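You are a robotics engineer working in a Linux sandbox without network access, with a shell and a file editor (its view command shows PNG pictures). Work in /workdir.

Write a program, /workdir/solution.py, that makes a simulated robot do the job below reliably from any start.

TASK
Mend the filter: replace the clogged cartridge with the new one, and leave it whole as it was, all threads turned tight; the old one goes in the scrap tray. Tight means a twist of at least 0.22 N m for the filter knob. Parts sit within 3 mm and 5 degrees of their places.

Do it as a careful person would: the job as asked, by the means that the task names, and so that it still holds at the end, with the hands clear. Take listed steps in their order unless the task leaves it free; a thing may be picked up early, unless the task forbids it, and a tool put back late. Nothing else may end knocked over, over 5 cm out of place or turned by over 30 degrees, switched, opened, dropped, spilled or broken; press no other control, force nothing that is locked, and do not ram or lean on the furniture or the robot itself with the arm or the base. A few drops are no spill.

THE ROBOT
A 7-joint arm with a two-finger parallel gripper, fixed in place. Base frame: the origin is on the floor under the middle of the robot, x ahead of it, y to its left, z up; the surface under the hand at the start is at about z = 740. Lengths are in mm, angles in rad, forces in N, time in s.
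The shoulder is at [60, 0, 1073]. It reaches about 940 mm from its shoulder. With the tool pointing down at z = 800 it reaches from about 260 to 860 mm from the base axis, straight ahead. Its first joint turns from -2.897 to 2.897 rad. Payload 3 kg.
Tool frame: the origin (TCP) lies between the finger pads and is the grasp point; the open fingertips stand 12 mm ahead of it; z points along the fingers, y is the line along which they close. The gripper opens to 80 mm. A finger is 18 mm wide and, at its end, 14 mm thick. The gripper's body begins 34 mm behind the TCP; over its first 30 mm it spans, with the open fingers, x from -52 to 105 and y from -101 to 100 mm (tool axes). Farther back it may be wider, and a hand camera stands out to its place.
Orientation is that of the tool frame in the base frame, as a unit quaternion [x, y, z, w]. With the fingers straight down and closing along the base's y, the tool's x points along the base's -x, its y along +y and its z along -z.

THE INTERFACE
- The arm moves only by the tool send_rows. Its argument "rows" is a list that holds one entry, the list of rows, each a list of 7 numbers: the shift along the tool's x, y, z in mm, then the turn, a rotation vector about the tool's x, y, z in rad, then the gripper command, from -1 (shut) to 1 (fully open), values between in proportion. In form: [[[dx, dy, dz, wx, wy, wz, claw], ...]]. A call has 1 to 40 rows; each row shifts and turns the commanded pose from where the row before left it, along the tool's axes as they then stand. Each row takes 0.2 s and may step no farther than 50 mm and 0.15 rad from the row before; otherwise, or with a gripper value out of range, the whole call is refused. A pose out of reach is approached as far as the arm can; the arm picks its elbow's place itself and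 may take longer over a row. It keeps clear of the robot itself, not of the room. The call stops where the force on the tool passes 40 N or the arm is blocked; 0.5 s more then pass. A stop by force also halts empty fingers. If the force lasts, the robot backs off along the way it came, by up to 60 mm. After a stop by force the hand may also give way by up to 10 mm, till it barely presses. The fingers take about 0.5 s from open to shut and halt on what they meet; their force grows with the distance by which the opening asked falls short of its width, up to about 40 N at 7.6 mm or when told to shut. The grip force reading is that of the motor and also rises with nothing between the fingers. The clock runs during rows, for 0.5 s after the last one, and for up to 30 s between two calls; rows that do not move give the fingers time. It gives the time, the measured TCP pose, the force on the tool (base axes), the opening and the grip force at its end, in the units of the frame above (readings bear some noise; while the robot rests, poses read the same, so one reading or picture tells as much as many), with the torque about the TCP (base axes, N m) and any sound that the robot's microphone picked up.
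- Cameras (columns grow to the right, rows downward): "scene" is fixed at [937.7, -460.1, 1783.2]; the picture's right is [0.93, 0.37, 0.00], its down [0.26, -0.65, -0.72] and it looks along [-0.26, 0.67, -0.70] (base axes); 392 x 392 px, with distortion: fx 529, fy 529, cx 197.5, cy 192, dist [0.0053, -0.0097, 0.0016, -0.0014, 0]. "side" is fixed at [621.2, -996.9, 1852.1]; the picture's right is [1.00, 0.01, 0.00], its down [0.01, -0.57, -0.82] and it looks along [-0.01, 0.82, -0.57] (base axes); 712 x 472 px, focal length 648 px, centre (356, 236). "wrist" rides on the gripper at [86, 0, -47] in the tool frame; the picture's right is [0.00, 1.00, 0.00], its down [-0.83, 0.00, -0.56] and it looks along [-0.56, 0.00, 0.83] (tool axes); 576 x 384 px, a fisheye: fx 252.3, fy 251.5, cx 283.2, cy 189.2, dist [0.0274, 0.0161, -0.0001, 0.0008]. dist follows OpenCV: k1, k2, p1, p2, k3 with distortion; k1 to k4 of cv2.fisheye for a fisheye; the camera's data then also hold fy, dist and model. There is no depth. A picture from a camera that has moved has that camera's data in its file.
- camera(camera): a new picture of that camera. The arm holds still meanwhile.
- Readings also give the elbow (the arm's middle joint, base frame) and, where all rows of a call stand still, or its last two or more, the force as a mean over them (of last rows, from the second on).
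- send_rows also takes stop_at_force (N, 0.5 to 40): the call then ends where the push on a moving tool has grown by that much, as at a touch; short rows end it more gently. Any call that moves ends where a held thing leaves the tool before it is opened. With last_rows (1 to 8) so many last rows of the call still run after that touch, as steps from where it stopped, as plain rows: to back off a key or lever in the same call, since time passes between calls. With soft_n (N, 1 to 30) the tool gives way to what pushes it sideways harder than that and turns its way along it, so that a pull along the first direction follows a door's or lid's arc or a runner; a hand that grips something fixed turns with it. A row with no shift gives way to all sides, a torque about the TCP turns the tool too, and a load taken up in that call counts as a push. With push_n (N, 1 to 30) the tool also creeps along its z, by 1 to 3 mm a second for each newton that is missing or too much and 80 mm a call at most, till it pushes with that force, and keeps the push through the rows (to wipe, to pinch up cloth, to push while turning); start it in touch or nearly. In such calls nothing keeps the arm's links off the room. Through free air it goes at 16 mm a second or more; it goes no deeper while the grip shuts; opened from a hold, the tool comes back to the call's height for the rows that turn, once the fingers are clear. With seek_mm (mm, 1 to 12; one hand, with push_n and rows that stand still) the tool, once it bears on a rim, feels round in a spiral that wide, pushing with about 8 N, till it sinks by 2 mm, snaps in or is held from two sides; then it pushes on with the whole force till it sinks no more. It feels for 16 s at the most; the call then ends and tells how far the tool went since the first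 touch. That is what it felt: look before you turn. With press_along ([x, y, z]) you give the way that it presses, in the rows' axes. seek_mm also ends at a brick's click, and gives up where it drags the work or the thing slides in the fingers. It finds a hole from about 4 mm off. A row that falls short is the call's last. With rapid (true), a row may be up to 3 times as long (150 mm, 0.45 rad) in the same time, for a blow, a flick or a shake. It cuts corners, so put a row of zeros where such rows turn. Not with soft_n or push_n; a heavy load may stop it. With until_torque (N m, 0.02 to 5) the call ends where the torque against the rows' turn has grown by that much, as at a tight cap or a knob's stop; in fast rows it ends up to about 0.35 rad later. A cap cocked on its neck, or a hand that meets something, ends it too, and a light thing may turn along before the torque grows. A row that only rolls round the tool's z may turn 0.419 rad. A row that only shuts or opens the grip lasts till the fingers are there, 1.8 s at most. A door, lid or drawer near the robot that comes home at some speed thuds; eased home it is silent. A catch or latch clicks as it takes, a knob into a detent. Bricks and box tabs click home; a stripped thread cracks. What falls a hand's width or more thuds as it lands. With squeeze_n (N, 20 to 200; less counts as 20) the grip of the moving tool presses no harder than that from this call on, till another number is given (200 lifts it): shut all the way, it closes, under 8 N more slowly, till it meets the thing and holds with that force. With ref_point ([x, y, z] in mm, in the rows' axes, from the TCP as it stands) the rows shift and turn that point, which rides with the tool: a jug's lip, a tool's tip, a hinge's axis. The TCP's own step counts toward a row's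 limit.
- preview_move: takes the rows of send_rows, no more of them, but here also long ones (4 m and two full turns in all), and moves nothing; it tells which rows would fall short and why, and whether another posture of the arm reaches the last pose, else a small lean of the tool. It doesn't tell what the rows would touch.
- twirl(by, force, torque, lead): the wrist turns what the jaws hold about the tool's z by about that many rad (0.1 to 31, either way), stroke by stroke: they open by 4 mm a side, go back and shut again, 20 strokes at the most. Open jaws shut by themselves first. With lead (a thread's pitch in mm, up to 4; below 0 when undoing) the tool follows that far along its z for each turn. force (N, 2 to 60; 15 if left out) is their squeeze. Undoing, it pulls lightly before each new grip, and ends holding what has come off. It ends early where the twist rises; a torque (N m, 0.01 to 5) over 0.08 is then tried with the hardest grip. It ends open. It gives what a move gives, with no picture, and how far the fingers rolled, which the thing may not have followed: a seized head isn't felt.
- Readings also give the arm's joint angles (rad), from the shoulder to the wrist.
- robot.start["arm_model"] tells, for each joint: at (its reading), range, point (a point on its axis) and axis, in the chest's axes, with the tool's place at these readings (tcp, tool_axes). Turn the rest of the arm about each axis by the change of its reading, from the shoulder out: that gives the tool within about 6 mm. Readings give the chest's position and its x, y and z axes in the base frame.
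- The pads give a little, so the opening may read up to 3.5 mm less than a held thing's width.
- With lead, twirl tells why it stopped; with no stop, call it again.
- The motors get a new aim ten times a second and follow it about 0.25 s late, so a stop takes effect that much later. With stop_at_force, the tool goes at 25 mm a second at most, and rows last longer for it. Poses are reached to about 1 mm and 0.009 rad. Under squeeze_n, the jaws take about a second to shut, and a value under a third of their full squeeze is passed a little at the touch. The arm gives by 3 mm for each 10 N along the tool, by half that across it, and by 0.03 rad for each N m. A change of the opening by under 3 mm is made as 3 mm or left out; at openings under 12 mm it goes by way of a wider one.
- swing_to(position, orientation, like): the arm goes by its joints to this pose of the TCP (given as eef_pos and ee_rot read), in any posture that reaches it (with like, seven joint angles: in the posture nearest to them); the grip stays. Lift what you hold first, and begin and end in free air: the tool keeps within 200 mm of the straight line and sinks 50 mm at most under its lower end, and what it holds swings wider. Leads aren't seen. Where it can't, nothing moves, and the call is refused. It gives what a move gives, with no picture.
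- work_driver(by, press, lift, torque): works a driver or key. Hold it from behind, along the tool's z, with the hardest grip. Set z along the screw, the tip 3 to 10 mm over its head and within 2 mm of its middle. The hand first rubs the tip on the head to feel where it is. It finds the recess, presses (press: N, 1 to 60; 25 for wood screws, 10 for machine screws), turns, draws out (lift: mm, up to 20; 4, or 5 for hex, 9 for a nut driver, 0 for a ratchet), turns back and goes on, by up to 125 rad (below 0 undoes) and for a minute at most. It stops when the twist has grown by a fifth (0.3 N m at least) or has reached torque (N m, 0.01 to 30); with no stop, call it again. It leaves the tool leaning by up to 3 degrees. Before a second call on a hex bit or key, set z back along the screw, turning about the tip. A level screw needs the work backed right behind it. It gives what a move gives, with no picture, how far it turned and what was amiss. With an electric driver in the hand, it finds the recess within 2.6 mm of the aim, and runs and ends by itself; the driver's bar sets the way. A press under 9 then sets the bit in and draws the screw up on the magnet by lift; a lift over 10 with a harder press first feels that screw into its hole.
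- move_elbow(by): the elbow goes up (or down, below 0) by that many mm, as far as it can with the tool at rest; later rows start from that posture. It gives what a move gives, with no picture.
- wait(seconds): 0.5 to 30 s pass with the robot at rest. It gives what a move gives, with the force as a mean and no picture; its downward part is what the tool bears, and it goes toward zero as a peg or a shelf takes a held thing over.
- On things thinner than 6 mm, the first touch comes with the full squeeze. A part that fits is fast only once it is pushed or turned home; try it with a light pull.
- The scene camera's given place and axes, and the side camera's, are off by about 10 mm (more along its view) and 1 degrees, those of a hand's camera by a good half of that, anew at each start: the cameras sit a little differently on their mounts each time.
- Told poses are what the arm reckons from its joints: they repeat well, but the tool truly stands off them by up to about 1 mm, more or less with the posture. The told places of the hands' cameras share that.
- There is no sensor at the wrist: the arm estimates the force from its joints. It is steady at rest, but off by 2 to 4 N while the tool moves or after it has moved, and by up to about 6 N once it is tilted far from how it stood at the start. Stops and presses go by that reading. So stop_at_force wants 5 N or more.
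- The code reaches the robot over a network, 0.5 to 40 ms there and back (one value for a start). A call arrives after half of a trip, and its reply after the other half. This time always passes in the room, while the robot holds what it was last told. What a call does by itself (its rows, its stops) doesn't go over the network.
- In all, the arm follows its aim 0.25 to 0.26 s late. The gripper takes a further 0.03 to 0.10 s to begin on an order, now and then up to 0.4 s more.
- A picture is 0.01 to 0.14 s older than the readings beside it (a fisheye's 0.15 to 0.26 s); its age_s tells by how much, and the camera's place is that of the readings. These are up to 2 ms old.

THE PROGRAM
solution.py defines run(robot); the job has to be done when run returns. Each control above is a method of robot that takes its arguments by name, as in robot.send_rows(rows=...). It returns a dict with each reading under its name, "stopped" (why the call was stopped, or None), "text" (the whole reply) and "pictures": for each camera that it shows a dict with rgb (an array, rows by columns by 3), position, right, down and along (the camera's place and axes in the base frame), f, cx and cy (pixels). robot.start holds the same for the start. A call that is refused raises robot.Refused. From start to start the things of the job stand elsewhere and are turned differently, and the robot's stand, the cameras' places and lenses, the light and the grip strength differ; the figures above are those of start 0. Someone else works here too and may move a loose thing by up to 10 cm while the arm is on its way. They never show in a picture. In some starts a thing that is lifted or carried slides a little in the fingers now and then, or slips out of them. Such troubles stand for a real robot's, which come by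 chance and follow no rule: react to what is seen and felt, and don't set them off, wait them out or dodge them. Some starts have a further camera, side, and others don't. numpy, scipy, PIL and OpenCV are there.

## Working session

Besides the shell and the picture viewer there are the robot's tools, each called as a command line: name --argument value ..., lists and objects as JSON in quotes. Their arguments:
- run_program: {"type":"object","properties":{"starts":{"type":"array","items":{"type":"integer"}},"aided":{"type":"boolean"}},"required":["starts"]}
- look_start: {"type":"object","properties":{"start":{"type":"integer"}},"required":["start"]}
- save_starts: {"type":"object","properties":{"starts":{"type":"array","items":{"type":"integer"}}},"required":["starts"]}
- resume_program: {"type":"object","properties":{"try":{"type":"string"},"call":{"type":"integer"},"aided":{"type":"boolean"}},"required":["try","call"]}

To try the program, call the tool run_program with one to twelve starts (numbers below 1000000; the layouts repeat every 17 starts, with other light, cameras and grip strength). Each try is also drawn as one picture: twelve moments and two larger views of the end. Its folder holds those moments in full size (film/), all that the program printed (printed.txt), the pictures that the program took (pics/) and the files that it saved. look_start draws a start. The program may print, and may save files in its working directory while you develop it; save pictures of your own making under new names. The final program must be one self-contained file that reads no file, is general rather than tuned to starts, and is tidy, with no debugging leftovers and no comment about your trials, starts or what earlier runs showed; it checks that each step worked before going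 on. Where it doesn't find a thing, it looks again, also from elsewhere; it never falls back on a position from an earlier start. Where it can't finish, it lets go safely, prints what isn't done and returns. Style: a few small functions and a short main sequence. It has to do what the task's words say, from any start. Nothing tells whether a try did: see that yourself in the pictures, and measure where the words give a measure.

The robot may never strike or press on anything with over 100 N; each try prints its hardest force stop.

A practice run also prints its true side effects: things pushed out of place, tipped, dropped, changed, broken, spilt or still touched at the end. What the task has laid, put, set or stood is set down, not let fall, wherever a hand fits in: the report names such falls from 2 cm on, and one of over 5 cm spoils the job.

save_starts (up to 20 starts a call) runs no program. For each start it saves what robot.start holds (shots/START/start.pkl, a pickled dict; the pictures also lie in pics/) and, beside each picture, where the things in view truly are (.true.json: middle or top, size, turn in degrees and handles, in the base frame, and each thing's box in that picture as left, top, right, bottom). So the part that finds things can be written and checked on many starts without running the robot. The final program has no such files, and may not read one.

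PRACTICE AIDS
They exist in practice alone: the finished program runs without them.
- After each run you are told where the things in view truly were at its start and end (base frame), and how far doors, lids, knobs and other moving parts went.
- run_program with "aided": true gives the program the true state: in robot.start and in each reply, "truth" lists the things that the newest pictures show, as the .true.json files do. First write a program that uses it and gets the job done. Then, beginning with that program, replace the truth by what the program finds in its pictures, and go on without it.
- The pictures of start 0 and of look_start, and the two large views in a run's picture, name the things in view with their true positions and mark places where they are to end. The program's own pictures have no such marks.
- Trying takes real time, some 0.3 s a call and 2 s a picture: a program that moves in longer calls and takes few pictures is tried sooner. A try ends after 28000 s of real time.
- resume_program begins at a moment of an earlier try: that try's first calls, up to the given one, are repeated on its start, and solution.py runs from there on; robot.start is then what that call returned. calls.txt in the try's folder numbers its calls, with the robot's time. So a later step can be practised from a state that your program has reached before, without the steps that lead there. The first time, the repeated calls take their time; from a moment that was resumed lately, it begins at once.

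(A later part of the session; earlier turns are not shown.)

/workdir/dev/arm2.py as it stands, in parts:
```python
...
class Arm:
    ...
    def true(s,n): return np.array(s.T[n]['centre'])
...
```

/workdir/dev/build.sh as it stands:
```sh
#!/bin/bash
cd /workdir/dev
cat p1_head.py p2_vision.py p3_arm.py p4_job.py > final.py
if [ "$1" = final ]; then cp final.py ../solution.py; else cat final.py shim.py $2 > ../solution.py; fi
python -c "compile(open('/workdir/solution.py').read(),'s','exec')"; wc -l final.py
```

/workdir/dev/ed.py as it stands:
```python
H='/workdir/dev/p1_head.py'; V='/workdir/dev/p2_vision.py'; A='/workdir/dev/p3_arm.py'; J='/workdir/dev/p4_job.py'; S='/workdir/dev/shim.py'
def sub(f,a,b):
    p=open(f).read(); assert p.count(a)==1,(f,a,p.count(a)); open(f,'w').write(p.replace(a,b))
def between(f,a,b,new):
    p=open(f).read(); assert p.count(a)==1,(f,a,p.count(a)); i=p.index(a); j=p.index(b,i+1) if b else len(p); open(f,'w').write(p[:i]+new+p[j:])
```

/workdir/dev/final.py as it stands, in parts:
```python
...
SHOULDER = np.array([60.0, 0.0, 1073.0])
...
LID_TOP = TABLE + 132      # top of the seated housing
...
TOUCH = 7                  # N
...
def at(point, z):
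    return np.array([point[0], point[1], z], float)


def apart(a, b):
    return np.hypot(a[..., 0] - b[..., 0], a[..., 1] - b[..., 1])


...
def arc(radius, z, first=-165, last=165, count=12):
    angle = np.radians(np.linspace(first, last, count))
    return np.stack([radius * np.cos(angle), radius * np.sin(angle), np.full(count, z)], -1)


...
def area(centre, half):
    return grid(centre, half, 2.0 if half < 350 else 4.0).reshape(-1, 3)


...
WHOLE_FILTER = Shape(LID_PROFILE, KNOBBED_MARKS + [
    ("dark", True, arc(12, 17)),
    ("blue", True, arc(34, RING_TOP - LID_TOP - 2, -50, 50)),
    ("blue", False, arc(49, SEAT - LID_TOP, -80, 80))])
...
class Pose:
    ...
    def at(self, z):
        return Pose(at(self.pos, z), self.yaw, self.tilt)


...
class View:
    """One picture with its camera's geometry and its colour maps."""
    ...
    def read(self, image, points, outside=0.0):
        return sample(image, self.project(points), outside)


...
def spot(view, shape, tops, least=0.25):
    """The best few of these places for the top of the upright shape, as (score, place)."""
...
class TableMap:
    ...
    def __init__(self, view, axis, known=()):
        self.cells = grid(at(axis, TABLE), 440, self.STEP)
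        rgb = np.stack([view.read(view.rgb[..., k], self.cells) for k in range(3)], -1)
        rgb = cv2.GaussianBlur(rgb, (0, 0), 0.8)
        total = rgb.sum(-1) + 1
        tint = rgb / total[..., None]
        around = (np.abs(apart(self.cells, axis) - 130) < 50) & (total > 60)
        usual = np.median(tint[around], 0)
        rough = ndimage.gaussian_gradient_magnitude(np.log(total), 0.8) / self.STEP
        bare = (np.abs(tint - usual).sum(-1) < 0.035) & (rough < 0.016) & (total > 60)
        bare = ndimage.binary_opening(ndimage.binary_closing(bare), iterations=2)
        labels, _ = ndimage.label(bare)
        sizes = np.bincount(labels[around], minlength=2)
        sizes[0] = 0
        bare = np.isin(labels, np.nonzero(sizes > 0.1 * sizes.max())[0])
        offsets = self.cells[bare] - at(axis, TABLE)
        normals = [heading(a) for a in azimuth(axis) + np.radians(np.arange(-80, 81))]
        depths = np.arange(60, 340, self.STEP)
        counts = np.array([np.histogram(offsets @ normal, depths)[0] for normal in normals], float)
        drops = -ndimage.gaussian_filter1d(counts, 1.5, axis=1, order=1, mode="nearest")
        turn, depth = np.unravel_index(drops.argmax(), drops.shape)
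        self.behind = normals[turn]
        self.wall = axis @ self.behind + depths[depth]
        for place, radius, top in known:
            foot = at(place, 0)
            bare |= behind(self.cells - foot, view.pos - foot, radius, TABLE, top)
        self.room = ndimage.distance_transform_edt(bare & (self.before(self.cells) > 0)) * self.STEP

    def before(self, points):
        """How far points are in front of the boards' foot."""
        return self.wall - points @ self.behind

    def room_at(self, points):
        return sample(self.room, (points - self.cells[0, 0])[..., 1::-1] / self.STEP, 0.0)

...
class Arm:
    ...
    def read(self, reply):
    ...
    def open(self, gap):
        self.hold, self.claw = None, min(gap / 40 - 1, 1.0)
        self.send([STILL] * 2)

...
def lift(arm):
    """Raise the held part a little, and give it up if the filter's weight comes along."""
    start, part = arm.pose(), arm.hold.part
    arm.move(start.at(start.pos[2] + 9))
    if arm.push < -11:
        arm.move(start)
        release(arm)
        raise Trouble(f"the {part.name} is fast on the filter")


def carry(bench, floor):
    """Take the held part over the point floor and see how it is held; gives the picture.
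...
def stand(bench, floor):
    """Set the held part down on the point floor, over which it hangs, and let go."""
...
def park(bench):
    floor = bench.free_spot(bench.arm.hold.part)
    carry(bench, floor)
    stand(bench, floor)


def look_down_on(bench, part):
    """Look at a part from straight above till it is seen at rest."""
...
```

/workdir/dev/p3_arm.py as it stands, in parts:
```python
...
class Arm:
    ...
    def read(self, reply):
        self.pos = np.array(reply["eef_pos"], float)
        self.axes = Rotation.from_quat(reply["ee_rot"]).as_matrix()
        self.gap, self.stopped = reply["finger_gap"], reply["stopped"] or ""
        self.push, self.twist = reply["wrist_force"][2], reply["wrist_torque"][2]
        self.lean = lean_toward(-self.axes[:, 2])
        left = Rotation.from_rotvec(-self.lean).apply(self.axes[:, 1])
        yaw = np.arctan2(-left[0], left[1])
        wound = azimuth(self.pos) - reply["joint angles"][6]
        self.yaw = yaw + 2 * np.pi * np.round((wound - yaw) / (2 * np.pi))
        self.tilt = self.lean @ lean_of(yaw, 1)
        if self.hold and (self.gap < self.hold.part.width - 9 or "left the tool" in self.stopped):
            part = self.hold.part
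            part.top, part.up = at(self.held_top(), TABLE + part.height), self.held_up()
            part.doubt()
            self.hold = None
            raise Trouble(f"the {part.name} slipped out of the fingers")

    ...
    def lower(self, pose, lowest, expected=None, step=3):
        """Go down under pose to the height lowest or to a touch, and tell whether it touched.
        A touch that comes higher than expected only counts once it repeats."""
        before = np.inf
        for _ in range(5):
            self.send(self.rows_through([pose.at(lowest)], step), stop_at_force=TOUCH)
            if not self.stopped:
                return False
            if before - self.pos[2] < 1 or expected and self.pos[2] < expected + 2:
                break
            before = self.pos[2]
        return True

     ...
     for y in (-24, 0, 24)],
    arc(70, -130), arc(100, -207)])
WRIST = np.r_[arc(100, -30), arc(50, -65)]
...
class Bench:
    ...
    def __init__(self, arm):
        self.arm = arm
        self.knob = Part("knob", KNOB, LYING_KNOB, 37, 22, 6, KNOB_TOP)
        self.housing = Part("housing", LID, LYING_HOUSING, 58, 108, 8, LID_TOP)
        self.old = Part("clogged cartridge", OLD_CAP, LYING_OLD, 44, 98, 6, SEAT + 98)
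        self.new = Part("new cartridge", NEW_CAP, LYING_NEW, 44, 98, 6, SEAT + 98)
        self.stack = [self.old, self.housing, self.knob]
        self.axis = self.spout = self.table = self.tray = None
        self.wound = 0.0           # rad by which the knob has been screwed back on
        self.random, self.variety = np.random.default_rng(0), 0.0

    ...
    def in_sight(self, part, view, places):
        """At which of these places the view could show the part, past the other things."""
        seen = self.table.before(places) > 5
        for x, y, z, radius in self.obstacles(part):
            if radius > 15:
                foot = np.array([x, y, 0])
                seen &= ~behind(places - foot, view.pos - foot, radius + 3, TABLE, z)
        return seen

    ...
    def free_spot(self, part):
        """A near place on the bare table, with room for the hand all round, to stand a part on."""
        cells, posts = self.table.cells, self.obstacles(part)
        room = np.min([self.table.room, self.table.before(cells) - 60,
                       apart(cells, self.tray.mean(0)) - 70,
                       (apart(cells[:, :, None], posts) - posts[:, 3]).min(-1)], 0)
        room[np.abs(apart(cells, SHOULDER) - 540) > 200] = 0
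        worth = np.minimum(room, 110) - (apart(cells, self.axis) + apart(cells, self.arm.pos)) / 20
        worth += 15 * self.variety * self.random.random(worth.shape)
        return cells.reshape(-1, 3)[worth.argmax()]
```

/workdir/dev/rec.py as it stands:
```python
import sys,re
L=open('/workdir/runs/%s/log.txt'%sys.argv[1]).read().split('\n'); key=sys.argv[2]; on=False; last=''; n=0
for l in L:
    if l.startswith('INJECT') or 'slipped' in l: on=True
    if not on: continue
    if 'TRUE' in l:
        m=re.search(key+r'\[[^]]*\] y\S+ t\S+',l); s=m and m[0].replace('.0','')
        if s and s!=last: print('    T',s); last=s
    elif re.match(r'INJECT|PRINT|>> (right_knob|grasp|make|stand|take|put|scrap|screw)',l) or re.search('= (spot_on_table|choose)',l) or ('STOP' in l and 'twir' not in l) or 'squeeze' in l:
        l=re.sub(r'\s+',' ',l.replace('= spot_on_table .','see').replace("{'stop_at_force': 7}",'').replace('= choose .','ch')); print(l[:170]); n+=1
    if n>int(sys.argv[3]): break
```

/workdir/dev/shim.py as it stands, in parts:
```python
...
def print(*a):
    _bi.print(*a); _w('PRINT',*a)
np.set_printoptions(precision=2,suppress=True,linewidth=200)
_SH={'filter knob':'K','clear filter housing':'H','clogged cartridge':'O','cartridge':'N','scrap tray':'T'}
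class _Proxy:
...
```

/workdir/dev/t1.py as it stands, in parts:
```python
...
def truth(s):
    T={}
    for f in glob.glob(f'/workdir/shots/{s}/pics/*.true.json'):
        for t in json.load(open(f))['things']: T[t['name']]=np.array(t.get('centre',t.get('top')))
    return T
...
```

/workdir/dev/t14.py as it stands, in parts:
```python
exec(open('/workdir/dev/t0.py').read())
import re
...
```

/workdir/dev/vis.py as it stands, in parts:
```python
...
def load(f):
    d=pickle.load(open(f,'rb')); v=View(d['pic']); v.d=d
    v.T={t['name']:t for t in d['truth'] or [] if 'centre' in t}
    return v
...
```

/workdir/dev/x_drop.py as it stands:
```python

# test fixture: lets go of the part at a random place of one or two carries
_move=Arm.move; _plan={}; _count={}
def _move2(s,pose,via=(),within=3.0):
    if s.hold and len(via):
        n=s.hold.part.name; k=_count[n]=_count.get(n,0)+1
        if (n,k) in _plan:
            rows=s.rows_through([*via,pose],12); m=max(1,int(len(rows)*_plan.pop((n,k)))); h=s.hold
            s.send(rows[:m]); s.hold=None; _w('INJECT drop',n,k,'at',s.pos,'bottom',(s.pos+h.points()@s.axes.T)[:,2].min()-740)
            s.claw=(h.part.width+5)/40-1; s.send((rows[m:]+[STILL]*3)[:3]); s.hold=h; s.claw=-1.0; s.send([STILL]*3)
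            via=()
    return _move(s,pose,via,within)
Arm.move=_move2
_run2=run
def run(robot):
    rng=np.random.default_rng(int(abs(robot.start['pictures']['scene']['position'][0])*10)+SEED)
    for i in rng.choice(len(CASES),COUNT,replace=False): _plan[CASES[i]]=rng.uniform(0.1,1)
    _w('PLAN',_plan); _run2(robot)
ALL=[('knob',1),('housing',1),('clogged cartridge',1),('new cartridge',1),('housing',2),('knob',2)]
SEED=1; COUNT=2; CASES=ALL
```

```bash
cd /workdir/dev && python rec.py 022_start24 H 30; python rec.py 022_start27 H 12; grep "INJECT" -B5 -A9 ../runs/022_start27/log.txt | cut -c1-230
```

```text
INJECT drop housing 1 at [ 697.3 281.5 1001.8] bottom 161.5540110602925
PRINT Trying to take the housing off: the housing slipped out of the fingers
>> take_off . housing
    T H[1078, 971, 29] y-130 t90
 see housing . -> None 
    T H[1349, 1293, 29] y50 t90
 see housing . -> None 
    T H[1432, 1392, 29] y-130 t90
 see housing . -> None 
 see housing . -> ([ 670.65 -250.76 769. ],[ 0.19 -0.98 0. ]) 
 see housing . -> ([ 646.82 -384.95 769. ],[0.74 0.67 0. ]) 
 see housing . -> None 
 see housing . -> ([ 496.84 -628.99 769. ],[0.64 0.77 0. ]) 
 see housing . -> None 
 see housing . -> ([ 339.84 -838.48 769. ],[0.6 0.8 0. ]) 
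 see housing . -> ([ 292.52 -812.84 769. ],[0.8 0.59 0. ]) 
PRINT Trying to take the housing off: the housing does not stay in view
>> make_room . housing
>> take_off . housing
 see housing . -> ([ 279.94 -847.39 769. ],[0.75 0.66 0. ]) 
 see housing . -> ([ 266.49 -812.53 769. ],[0.77 0.64 0. ]) 
 see housing . -> ([ 263.44 -813.99 769. ],[0.77 0.64 0. ]) 
 ch housing . -> (Pose([ 257.3 -819.1 769. ] yaw-az -52 tilt 30),Hold(housing [ 6.9 -0. -4. ] tilt -60 turn 0)) 
>> grasp . housing Hold(housing [ 6.9 -0. -4. ] tilt -60 turn 0)
 #113 send 2r [0. 0. 0.] c-1.00 {'squeeze_n': 30} t394.4 [257.4, -818.9, 768.9] F [0.5, -1.9, 0.7] Tz -0.06 gap 0.0 
PRINT Trying to take the housing off: the fingers missed the housing
>> make_room . housing
>> take_off . housing
 see housing . -> ([ 262.14 -856.93 769. ],[0.76 0.65 0. ]) 
 see housing . -> ([ 255.41 -817.42 769. ],[0.78 0.63 0. ]) 
 see housing . -> ([ 255.53 -817.3 769. ],[0.78 0.63 0. ]) 
 ch housing . -> (Pose([ 249.3 -822.3 769. ] yaw-az 128 tilt -30),Hold(housing [-6.9 -0. -4. ] tilt 60 turn 0)) 
>> grasp . housing Hold(housing [-6.9 -0. -4. ] tilt 60 turn 0)
 #132 send 2r [0. 0. 0.] c-1.00 {'squeeze_n': 30} t440.1 [249.5, -821.4, 769.3] F [-0.7, -0.4, 1.5] Tz 0.13 gap 0.0 
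INJECT drop housing 2 at [ 684.4 226. 1000.5] bottom 160.2573607793255
PRINT Trying to put the housing on: the housing slipped out of the fingers
>> put_on . housing
    T H[690, -531, 29] y-58 t90
 see housing . -> None 
 see housing . -> None 
 see housing . -> None 
 see housing . -> None 
 see housing . -> None 
 see housing . -> None 
 see housing . -> None 
 see housing . -> None 
 see housing . -> None 
 see housing . -> None 
  #119 send 2r [0. 0. 0.] c-1.00 {'squeeze_n': 30} t422.2 [522.9, 187.0, 840.1] F [1.6, 1.7, 3.0] Tz 0.02 gap 57.5  
>> put_on_rod .
   = choose . housing . -> (Pose([703.5 230.2 864.1] yaw-az 0 tilt 0)) 
   = low_way . Pose([703.5 230.2 864.1] yaw-az 0 tilt 0) -> 115 115 115 115 115 215 215 215 215 237 261 261 261 261 261 
  #120 send 36r [-164.7  -21.6 -160.6] c-1.00  t430.0 [684.4, 226.0, 1000.5] F [-0.3, 0.1, 0.7] Tz 0.1 gap 57.5  
INJECT drop housing 2 at [ 684.4  226.  1000.5] bottom 160.2573607793255
  #121 send 3r [-19.8  -2.2   0. ] c0.57  t431.1 [704.3, 230.7, 1001.0] F [-0.5, 0.9, 1.4] Tz 0.3 gap 63.5  
  #122 send 3r [0. 0. 0.] c-1.00  t434.0 [704.2, 230.7, 1000.9] F [-0.5, 0.8, 1.1] Tz 0.3 gap 0.0  
PRINT Trying to put the housing on: the housing slipped out of the fingers
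>> free_hand .
  #123 send 2r [0. 0. 0.] c-0.45  t435.1 [704.2, 230.7, 1000.9] F [-0.3, 0.8, 1.1] Tz 0.31 gap 22.0  heard: thud, thud
  #124 send 4r [ 0.  -0.  -7.1] c-0.45  t436.5 [703.8, 230.7, 1008.5] F [1.1, 1.4, 0.7] Tz 0.21 gap 22.0  
>> put_on . housing
  #125 send 4r [-0.7 -0.1  0.5] c-0.45  t437.8 [704.3, 231.4, 1007.7] F [1.3, 0.7, 0.2] Tz 0.12 gap 22.0  
  #126 camera wrist
```

```bash
cd /workdir/dev && python - <<'E'
from ed import *
sub(A,'''    arc(70, -130), arc(100, -207)])''','''    arc(60, -95), arc(75, -130), arc(85, -168, count=16), arc(100, -207, count=16)])''')
sub(A,'''        self.push, self.twist = reply["wrist_force"][2], reply["wrist_torque"][2]
''','''        self.force, self.twist = np.array(reply["wrist_force"]), reply["wrist_torque"][2]
''')
sub(J,'arm.push < -11','arm.force[2] < -11')
sub(A,'''        A touch that comes higher than expected only counts once it repeats."""''','''        A light touch that comes higher than expected only counts once it repeats."""''')
sub(A,'''            if before - self.pos[2] < 1 or expected and self.pos[2] < expected + 2:
                break
''','''            if (before - self.pos[2] < 1 or np.linalg.norm(self.force) > 2 * TOUCH
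                    or expected and self.pos[2] < expected + 2):
                break
''')
sub(A,'''        self.random, self.variety''','''        self.bad_spots = []        # where a part could not be set down
        self.random, self.variety''')
sub(A,'''        room = np.min([self.table.room, self.table.before(cells) - 60,
                       apart(cells, self.tray.mean(0)) - 70,
                       (apart(cells[:, :, None], posts) - posts[:, 3]).min(-1)], 0)
        room[np.abs(apart(cells, SHOULDER) - 540) > 200] = 0
        worth = np.minimum(room, 110) - (apart(cells, self.axis) + apart(cells, self.arm.pos)) / 20
        worth += 15 * self.variety * self.random.random(worth.shape)
''','''        room = np.min([self.table.room, self.table.before(cells) - 60,
                       apart(cells, self.tray.mean(0)) - 70,
                       (apart(cells[:, :, None], posts) - posts[:, 3]).min(-1),
                       *(apart(cells, place) + 50 for place in self.bad_spots)], 0)
        room[np.abs(apart(cells, SHOULDER) - 540) > 200] = 0
        worth = np.minimum(room, 110) - (apart(cells, self.axis) + apart(cells, self.arm.pos)) / 20
''')
sub(J,'''    floor = bench.free_spot(bench.arm.hold.part)
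    carry(bench, floor)
    stand(bench, floor)
''','''    floor = bench.free_spot(bench.arm.hold.part)
    bench.bad_spots.append(floor)
    carry(bench, floor)
    stand(bench, floor)
    bench.bad_spots.clear()
''')
sub(V,'''        self.room = ndimage.distance_transform_edt(bare & (self.before(self.cells) > 0)) * self.STEP
''','''        bare &= self.before(self.cells) > 0
        self.room = self.STEP * (ndimage.distance_transform_edt(bare)
                                 - ndimage.distance_transform_edt(~bare))
''')
sub(V,'''[..., 1::-1] / self.STEP, 0.0)''','''[..., 1::-1] / self.STEP, -99.0)''')
sub(A,'''        seen = self.table.before(places) > 5
''','''        seen = (self.table.before(places) > 5) & (self.table.room_at(places) > -40)
''')
sub(A,'''        """At which of these places the view could show the part, past the other things."""''','''        """At which of these places the view could show the part on the table, past other things."""''')
E
./build.sh dev x_drop.py; python rec.py 022_start2 K 40;python rec.py 022_start13 H 30 | tail -22; grep -c leant ../runs/022*/log.txt
```

```text
1339 final.py
INJECT drop knob 1 at [ 535.9 -478.4 889.3] bottom 133.31727193222468
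PRINT Trying to take the knob off: the knob slipped out of the fingers
>> take_off . knob
    T K[535, -480, 751] y-107 t0
 see knob . -> ([ 533.05 -476.18 762. ],[0. 0. 0.]) 
 see knob . -> ([ 534.6 -476.4 762. ],[0. 0. 0.]) 
>> right_knob . knob
 ch knob . -> (Pose([ 534.6 -476.4 756. ] yaw-az 70 tilt 15),Hold(knob [-1.6 0. -5.8] tilt 15 turn 0)) 
 #52 send 2r [0. 0. 0.] c-1.00 {'squeeze_n': 30} t264.9 [561.1, -504.5, 930.6] F [2.3, -2.1, 0.7] Tz 0.01 gap 0.0 
 #57 send 26r [12.5 -0.1 48.6] c-1.00 t284.9 [531.5, -477.9, 776.3] F [1.5, -0.9, 2.8] Tz -0.11 gap 0.0 STOP stopped in row 22: touch 
 #58 send 6r [ 2.6 0.1 10.9] c-1.00 t286.2 [531.7, -478.4, 776.3] F [1.3, -1.9, 1.6] Tz -0.14 gap 0.0 STOP stopped in row 4: touch 
>> take_off . housing
    T K[536, -480, 751] y-107 t0
 ch housing . -> (Pose([ 609.1 -435.3 864. ] yaw-az 0 tilt 0),Hold(housing [-0. 0. -8.] tilt 0 turn 0)) 
>> grasp . housing
 #68 send 2r [0. 0. 0.] c-1.00 {'squeeze_n': 30} t306.2 [610.0, -435.7, 863.5] F [1.5, 0.7, 1.8] Tz 0.06 gap 57.2 
 ch housing . -> (Pose([ 453.5 -362.9 839.5] yaw-az 0 tilt 0)) 
INJECT drop housing 1 at [ 517.2 -393.5 909.8] bottom 70.10515521912794
PRINT Trying to take the housing off: the housing slipped out of the fingers
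>> take_off . housing
 see housing . -> ([ 441.88 -505.91 769. ],[-0.51 -0.86 0. ]) 
 see housing . -> ([ 441.4 -506.71 769. ],[-0.52 -0.86 0. ]) 
 ch housing . -> (Pose([ 445.5 -499.9 769. ] yaw-az -69 tilt -50),Hold(housing [-5.1 0. -6.1] tilt 40 turn 0)) 
>> grasp . housing Hold(housing [-5.1 0. -6.1] tilt 40 turn 0)
 #89 send 2r [0. 0. 0.] c-1.00 {'squeeze_n': 30} t356.0 [445.9, -499.7, 768.9] F [1.3, -0.5, 3.1] Tz 0.13 gap 57.6 
 ch housing . -> (Pose([ 405.6 -495. 840. ] yaw-az -30 tilt 40)) 
>> stand . [ 405.57 -494.97 740. ]
 #93 send 11r [20.7 -0.2 24.4] c-1.00 t365.5 [405.4, -495.0, 837.4] F [2.5, -0.4, 0.7] Tz -0.07 gap 57.6 STOP stopped in row 10: touch 
 see housing . -> ([ 405.11 -494.48 848. ],[0. 0. 1.]) 
>> scrap . clogged cartridge
 ch clogged cartridge . -> (Pose([ 609.2 -434.7 856. ] yaw-az 0 tilt 0),Hold(clogged cartridge [-0. 0. -6.] tilt 0 turn 0)) 
>> grasp . clogged cartridge
 #112 send 2r [0. 0. 0.] c-1.00 {'squeeze_n': 30} t397.9 [609.5, -435.1, 856.3] F [2.6, -0.4, 0.9] Tz -0.01 gap 43.9 
 ch clogged cartridge . -> (Pose([ 540.7 -166.5 857.3] yaw-az -20 tilt -0)) 
 ch clogged cartridge . -> (Pose([ 511.5 -148.2 855.4] yaw-az -20 tilt 1)) 
>> stand . [ 511.22 -147.06 744. ]
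 #120 send 17r [ 1.7 0.4 50.6] c-1.00 t419.7 [512.0, -148.1, 836.5] F [1.5, -0.6, 1.6] Tz 0.08 gap 43.9 STOP stopped in row 13: touch 
>> put_on . new cartridge
 see new cartridge . -> ([ 646.73 -581.49 838. ],[0. 0. 1.]) 
 ch new cartridge . -> (Pose([ 646.7 -581.5 832. ] yaw-az -10 tilt 15),Hold(new cartridge [-1.6 0. -5.8] tilt 15 turn 0)) 
 see new cartridge . -> ([ 647.42 -582.02 838. ],[0. 0. 1.]) 
>> grasp . new cartridge
 #133 send 2r [0. 0. 0.] c-1.00 {'squeeze_n': 30} t444.8 [647.4, -581.8, 832.4] F [2.0, -0.7, 1.7] Tz -0.02 gap 43.6 
 #64 send 35r [-85.5 0.2 59.5] c-1.00 t295.0 [610.0, 149.5, 764.3] F [1.6, -2.3, 0.3] Tz -0.12 gap 37.0 STOP stopped in row 32: the arm was blocked the wrist leant on som
 see knob . -> ([606.35 161.27 758.5 ],[-0.53 0.85 0. ]) 
 ch knob . -> (Pose([609.5 156.2 758.5] yaw-az 106 tilt -50),Hold(knob [-3.9 0. -4.6] tilt 40 turn -10)) 
>> grasp . knob Hold(knob [-3.9 0. -4.6] tilt 40 turn -10)
 #79 send 2r [0. 0. 0.] c-1.00 {'squeeze_n': 30} t333.8 [609.8, 155.6, 758.4] F [-3.6, -1.1, -2.4] Tz 0.17 gap 37.4 stops so far: 1
 ch knob . -> (Pose([606.6 153. 758.9] yaw-az 160 tilt 30)) 
>> stand . [607.42 152.88 740. ]
 #83 send 33r [48.5 -0.1 84.5] c-1.00 t349.5 [606.9, 153.0, 756.8] F [-0.9, -1.9, 1.1] Tz -0.14 gap 37.4 STOP stopped in row 31: touch stops so far: 1
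 see knob . -> ([608.03 153.78 762. ],[0. 0. 0.]) 
>> right_knob . knob
 ch knob . -> (Pose([608. 153.8 756. ] yaw-az 0 tilt 0),Hold(knob [-0. -0. -6.] tilt 0 turn 0)) 
 #91 send 2r [0. 0. 0.] c-1.00 {'squeeze_n': 30} t368.8 [645.0, 163.7, 930.0] F [-0.2, -1.7, 0.0] Tz 0.0 gap 0.0 stops so far: 1
 #96 send 25r [ 0.1 0.2 49.6] c-1.00 t386.7 [608.1, 153.3, 774.2] F [-5.6, -3.6, 8.1] Tz -0.02 gap 0.0 STOP stopped in row 23: touch stops so far: 1
 #97 send 6r [-0.1 0.5 10.2] c-1.00 t387.7 [608.1, 153.3, 774.2] F [-1.2, -2.9, -0.6] Tz -0.02 gap 0.0 STOP stopped in row 3: touch stops so far: 1
>> take_off . housing
 ch housing . -> (Pose([739.5 264.8 864. ] yaw-az 0 tilt 0),Hold(housing [-0. -0. -8.] tilt 0 turn 0)) 
>> grasp . housing
 #107 send 2r [0. 0. 0.] c-1.00 {'squeeze_n': 30} t405.5 [740.1, 265.3, 864.3] F [-1.5, -2.0, -1.0] Tz -0.01 gap 57.1 stops so far: 1
 ch housing . -> (Pose([515.8 529.1 840.3] yaw-az -20 tilt -0)) 
    T H[513, 528, 810] y-36 t0
>> stand . [515.42 528.88 740. ]
 #113 send 11r [-0. 0.2 31. ] c-1.00 t426.0 [517.1, 530.5, 840.4] F [-0.2, -3.1, -1.6] Tz -0.02 gap 57.1 STOP stopped in row 9: touch stops so far: 1
../runs/022_start12/log.txt:0
../runs/022_start13/log.txt:1
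../runs/022_start2/log.txt:0
../runs/022_start22/log.txt:0
../runs/022_start24/log.txt:0
../runs/022_start26/log.txt:0
../runs/022_start27/log.txt:0
../runs/022_start28/log.txt:0
```

```bash
cd /workdir/dev && grep -n "leant" -B9 -A4 ../runs/022_start13/log.txt | cut -c1-330; awk '/>> screw_on/{p=1} p' ../runs/022_start2/log.txt | grep -v "send\|spot_tray" | cut -c1-200 | head -60
```

```text
106-   = free_spot . knob -> [607.42 152.88 740.  ] 
107-   = choose . knob . -> (Pose([609.8 149.6 762.4] yaw-az -70 tilt -55)) 
108-   = low_way . Pose([609.8 149.6 762.4] yaw-az -70 tilt -55) -> 80 80 79 79 79 82 85 85 85 90 90 90 85 91 98 105 111 111 111 
109-  #61 send 27r [ 41.  -16.  -74.2] c-1.00  t286.9 [610.1, 148.5, 851.6] F [-0.5, -1.2, 0.9] Tz -0.34 gap 37.0  
110-  #62 camera wrist
111-     TRUE N[745.0, 26.0, 789.0] y167.0 t0 H[739.0, 265.0, 818.0] y-45.0 t0 K[608.0, 152.0, 848.0] y-151.0 t100 O[739.0, 265.0, 813.0] y-45.0 t0 T[500.0, 340.0, 752.0] y-38.0 t0
112-   = check_hold . . -> None offset [ 4.65  0.   14.93] tilt -155.0
113->> stand . [607.42 152.88 740.  ]
114-  #63 send 4r [0.6 0.4 0.9] c-1.00  t288.2 [609.5, 149.8, 851.5] F [-0.2, -1.5, 2.0] Tz -0.3 gap 37.0  
115:  #64 send 35r [-85.5   0.2  59.5] c-1.00 {'stop_at_force': 7} t295.0 [610.0, 149.5, 764.3] F [1.6, -2.3, 0.3] Tz -0.12 gap 37.0 STOP stopped in row 32: the arm was blocked the wrist leant on something, up to 20 N | stops so far: 1
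116-  #65 send 2r [0. 0. 0.] c0.48  t296.1 [611.4, 149.8, 765.5] F [1.6, -1.9, 1.7] Tz -0.1 gap 59.1  stops so far: 1
117-  #66 send 5r [ 36.7   0.  -26. ] c0.48  t297.6 [610.9, 149.9, 810.2] F [1.6, -1.1, -0.7] Tz -0.18 gap 59.1  stops so far: 1
118->> look_down_on . knob
119-  #67 send 10r [ 161.4    0.  -114.3] c0.48  t300.1 [609.9, 150.2, 1008.3] F [1.8, -2.8, -0.8] Tz -0.12 gap 59.1  stops so far: 1
>> screw_on . knob
>> put_on . knob
  #168 camera wrist
     TRUE N[610.0, -436.0, 813.0] y-177.0 t0 H[611.0, -435.0, 818.0] y-49.0 t0 K[536.0, -480.0, 751.0] y-107.0 t0 O[513.0, -150.0, 793.0] y-90.0 t0 T[508.0, -151.0, 752.0] y-74.0 t0
   = spot_on_table . knob . -> ([ 534.48 -479.49  762.  ],[0. 0. 1.]) 
   = choose . knob . -> (Pose([ 534.5 -479.5  756. ] yaw-az 80 tilt 15),Hold(knob [-1.6 -0.  -5.8] tilt 15 turn 0)) 
  #173 camera wrist
     TRUE N[610.0, -436.0, 813.0] y-177.0 t0 H[611.0, -435.0, 818.0] y-49.0 t0 K[536.0, -480.0, 751.0] y-107.0 t0 O[513.0, -150.0, 793.0] y-90.0 t0 T[508.0, -151.0, 752.0] y-74.0 t0
   = spot_on_table . knob . -> None 
  #176 camera wrist
     TRUE N[610.0, -436.0, 813.0] y-177.0 t0 H[611.0, -435.0, 818.0] y-49.0 t0 K[536.0, -480.0, 751.0] y-107.0 t0 O[513.0, -150.0, 793.0] y-90.0 t0 T[508.0, -151.0, 752.0] y-74.0 t0
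   = spot_on_table . knob . -> ([ 534.74 -479.49  762.  ],[0. 0. 1.]) 
   = choose . knob . -> (Pose([ 534.7 -479.5  756. ] yaw-az 80 tilt 15),Hold(knob [-1.6  0.  -5.8] tilt 15 turn 0)) 
  #180 camera wrist
     TRUE N[610.0, -436.0, 813.0] y-177.0 t0 H[611.0, -435.0, 818.0] y-49.0 t0 K[536.0, -480.0, 751.0] y-107.0 t0 O[513.0, -150.0, 793.0] y-90.0 t0 T[508.0, -151.0, 752.0] y-74.0 t0
   = spot_on_table . knob . -> None 
  #183 camera wrist
     TRUE N[610.0, -436.0, 813.0] y-177.0 t0 H[611.0, -435.0, 818.0] y-49.0 t0 K[536.0, -480.0, 751.0] y-107.0 t0 O[513.0, -150.0, 793.0] y-90.0 t0 T[508.0, -151.0, 752.0] y-74.0 t0
   = spot_on_table . knob . -> ([ 534.72 -479.38  762.  ],[0. 0. 1.]) 
   = choose . knob . -> (Pose([ 534.7 -479.4  756. ] yaw-az 80 tilt 15),Hold(knob [-1.6  0.  -5.8] tilt 15 turn 0)) 
  #187 camera wrist
     TRUE N[610.0, -436.0, 813.0] y-177.0 t0 H[611.0, -435.0, 818.0] y-49.0 t0 K[536.0, -480.0, 751.0] y-107.0 t0 O[513.0, -150.0, 793.0] y-90.0 t0 T[508.0, -151.0, 752.0] y-74.0 t0
   = spot_on_table . knob . -> None 
  #190 camera wrist
     TRUE N[610.0, -436.0, 813.0] y-177.0 t0 H[611.0, -435.0, 818.0] y-49.0 t0 K[536.0, -480.0, 751.0] y-107.0 t0 O[513.0, -150.0, 793.0] y-90.0 t0 T[508.0, -151.0, 752.0] y-74.0 t0
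   = spot_on_table . knob . -> ([ 534.36 -479.54  762.  ],[0. 0. 1.]) 
   = choose . knob . -> (Pose([ 534.4 -479.5  756. ] yaw-az 80 tilt 15),Hold(knob [-1.6  0.  -5.8] tilt 15 turn 0)) 
  #194 camera wrist
     TRUE N[610.0, -436.0, 813.0] y-177.0 t0 H[611.0, -435.0, 818.0] y-49.0 t0 K[536.0, -480.0, 751.0] y-107.0 t0 O[513.0, -150.0, 793.0] y-90.0 t0 T[508.0, -151.0, 752.0] y-74.0 t0
   = spot_on_table . knob . -> None 
  #197 camera wrist
     TRUE N[610.0, -436.0, 813.0] y-177.0 t0 H[611.0, -435.0, 818.0] y-49.0 t0 K[536.0, -480.0, 751.0] y-107.0 t0 O[513.0, -150.0, 793.0] y-90.0 t0 T[508.0, -151.0, 752.0] y-74.0 t0
   = spot_on_table . knob . -> ([ 534.48 -479.6   762.  ],[0. 0. 1.]) 
PRINT Trying to screw the knob on: the knob does not stay in view
>> free_hand .
>> screw_on . knob
>> put_on . knob
  #199 camera wrist
     TRUE N[610.0, -436.0, 813.0] y-177.0 t0 H[611.0, -435.0, 818.0] y-49.0 t0 K[536.0, -480.0, 751.0] y-107.0 t0 O[513.0, -150.0, 793.0] y-90.0 t0 T[508.0, -151.0, 752.0] y-74.0 t0
   = spot_lying . LYING_KNOB [..] -> (0.20073726969548467,[ 543.44 -473.67  758.5 ],[ 1.   -0.01  0.  ]) 
   = spot_dropped_knob . [..] [..] -> ([ 533.6  -476.27  762.  ],[0. 0. 0.]) 
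   = spot_on_table . knob . -> ([ 533.6  -476.27  762.  ],[0. 0. 0.]) 
>> look_down_on . knob
  #203 camera wrist
     TRUE N[610.0, -436.0, 813.0] y-177.0 t0 H[611.0, -435.0, 818.0] y-49.0 t0 K[536.0, -480.0, 751.0] y-107.0 t0 O[513.0, -150.0, 793.0] y-90.0 t0 T[508.0, -151.0, 752.0] y-74.0 t0
   = spot_lying . LYING_KNOB [..] -> (0.21611771613266686,[ 543.94 -470.02  758.5 ],[ 0.61 -0.79  0.  ]) 
   = spot_dropped_knob . [..] [..] -> ([ 535.28 -476.8   762.  ],[0. 0. 0.]) 
   = spot_on_table . knob . -> ([ 535.28 -476.8   762.  ],[0. 0. 0.]) 
>> right_knob . knob
   = choose . knob . -> (Pose([ 535.3 -476.8  756. ] yaw-az 70 tilt 15),Hold(knob [-1.6 -0.  -5.8] tilt 15 turn 0)) 
   = choose . knob . -> (Pose([ 535.3 -476.8  756. ] yaw-az 70 tilt 15),Hold(knob [-1.6 -0.  -5.8] tilt 15 turn 0)) 
  #215 camera wrist
     TRUE N[610.0, -436.0, 813.0] y-177.0 t0 H[611.0, -435.0, 818.0] y-49.0 t0 K[536.0, -481.0, 751.0] y-107.0 t0 O[513.0, -150.0, 793.0] y-90.0 t0 T[508.0, -151.0, 752.0] y-74.0 t0
   = spot_on_table . knob . -> ([ 537.3  -479.93  762.  ],[0. 0. 1.]) 
>> grasp . knob
>> put_on_rod .
   = choose . knob . -> (Pose([ 609.5 -435.   894.3] yaw-az 60 tilt 15)) 
   = low_way . Pose([ 609.5 -435.   894.3] yaw-az 60 tilt 15) -> 90 163 163 177 177 177 177 177 
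  #221 camera wrist
     TRUE N[610.0, -436.0, 813.0] y-177.0 t0 H[611.0, -435.0, 818.0] y-49.0 t0 K[609.0, -435.0, 911.0] y-111.0 t0 O[513.0, -150.0, 793.0] y-90.0 t0 T[508.0, -151.0, 752.0] y-74.0 t0
```

```bash
cd /workdir/dev && ./build.sh dev && awk 'length>100{print FILENAME": "FNR": "length}' p?_*.py; python -m pyflakes final.py 2>&1 | head; python - <<'E'
import re,ast,glob,pickle
s=open('final.py').read(); t=ast.parse(s)
names=[n.name for n in ast.walk(t) if isinstance(n,(ast.FunctionDef,ast.ClassDef))]+[x.id for n in t.body if isinstance(n,ast.Assign) for y in n.targets for x in ast.walk(y) if isinstance(x,ast.Name)]
print([n for n in names if len(re.findall(r'\b%s\b'%n,s))<2])
print(sorted(((n.end_lineno-n.lineno+1,n.name) for n in ast.walk(t) if isinstance(n,ast.FunctionDef)),reverse=True)[:12])
for f in sorted(glob.glob('../shots/*/start.pkl'),key=lambda f:int(f.split('/')[2])):
    print(f.split('/')[2],list(pickle.load(open(f,'rb'))['pictures']),end='; ')
E
grep -c "camera side" ../runs/01[347]*/log.txt | tr '\n' ' '
```

```text
1339 final.py
python3.13: No module named pyflakes
['run']
[(31, 'put_on_rod'), (30, '__init__'), (29, '__init__'), (26, 'grips'), (25, 'trace'), (21, 'calibrate'), (20, 'stand_up'), (20, 'choose'), (19, 'calibrate_on_lid'), (18, 'survey'), (18, 'spot_on_table'), (18, 'spot_dropped_knob')]
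0 ['scene', 'wrist', 'side']; 1 ['scene', 'wrist', 'side']; 2 ['scene', 'wrist', 'side']; 3 ['scene', 'wrist', 'side']; 4 ['scene', 'wrist', 'side']; 5 ['scene', 'wrist', 'side']; 6 ['scene', 'wrist', 'side']; 7 ['scene', 'wrist', 'side']; 8 ['scene', 'wrist', 'side']; 9 ['scene', 'wrist', 'side']; 10 ['scene', 'wrist', 'side']; 11 ['scene', 'wrist', 'side']; 12 ['scene', 'wrist', 'side']; 13 ['scene', 'wrist', 'side']; 14 ['scene', 'wrist', 'side']; 15 ['scene', 'wrist', 'side']; 16 ['scene', 'wrist', 'side']; ../runs/013_start1/log.txt:1 ../runs/013_start10/log.txt:1 ../runs/013_start11/log.txt:1 ../runs/013_start12/log.txt:1 ../runs/013_start14/log.txt:1 ../runs/013_start15/log.txt:1 ../runs/013_start16/log.txt:1 ../runs/013_start17/log.txt:1 ../runs/013_start2/log.txt:1 ../runs/013_start5/log.txt:1 ../runs/013_start6/log.txt:1 ../runs/013_start7/log.txt:1 ../runs/014_start18/log.txt:1 ../runs/014_start19/log.txt:1 ../runs/014_start20/log.txt:1 ../runs/014_start21/log.txt:1 ../runs/014_start22/log.txt:1 ../runs/014_start23/log.txt:1 ../runs/014_start24/log.txt:1 ../runs/014_start25/log.txt:1 ../runs/014_start26/log.txt:1 ../runs/014_start27/log.txt:1 ../runs/014_start28/log.txt:1 ../runs/014_start6/log.txt:1 ../runs/017_start0/log.txt:1 ../runs/017_start14/log.txt:1 ../runs/017_start18/log.txt:1 ../runs/017_start19/log.txt:1 ../runs/017_start20/log.txt:1 ../runs/017_start23/log.txt:1 ../runs/017_start25/log.txt:1 ../runs/017_start27/log.txt:1 ../runs/017_start6/log.txt:1 ../runs/017_start8/log.txt:1 
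```

```bash
cd /workdir/dev && cat > t23.py <<'E'
exec(open('/workdir/dev/t0.py').read())
for f in sorted(glob.glob('../shots/*/start.pkl'),key=lambda f:int(f.split('/')[2])):
    d=pickle.load(open(f,'rb')); T=None
    for j in glob.glob(f.replace('start.pkl','pics/*.true.json')):
        J=json.load(open(j)); J=J if isinstance(J,list) else [v for v in J.values() if isinstance(v,list)][0]
        for t in J:
            if t.get('name')=='filter knob' and 'centre' in t: T=np.array(t['centre'])
    o=[]
    for c in ('scene','side'):
        if c in d['pictures']:
            v=View(d['pictures'][c]); g=spot(v,WHOLE_FILTER,area(at(SHOULDER,LID_TOP),950))
            o.append(c+' '+' '.join('%.2f@%.0f'%(s,apart(p,T)) for s,p in g))
    print(f.split('/')[2],o)
E
python t23.py
```

```text
0 ['scene 0.81@13', 'side 0.59@33']
1 ['scene 0.74@38', 'side 0.67@8']
2 ['scene 0.73@30', 'side 0.83@10']
3 ['scene 0.72@31', 'side 0.49@13']
4 ['scene 0.56@18', 'side 0.79@5']
5 ['scene 0.66@7', 'side 0.72@20']
6 ['scene 0.89@9', 'side 0.71@12']
7 ['scene 0.85@26', 'side ']
8 ['scene 0.75@16', 'side 0.72@4']
9 ['scene 0.73@15', 'side 0.69@5']
10 ['scene 0.82@4', 'side 0.63@34']
11 ['scene 0.59@23', 'side 0.85@13 0.30@92']
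12 ['scene 0.77@21', 'side 0.45@14']
13 ['scene 0.83@28', 'side 0.77@4']
14 ['scene 0.74@22', 'side 0.63@25']
15 ['scene 0.52@14', 'side 0.66@6']
16 ['scene 0.85@12', 'side 0.78@18']
```

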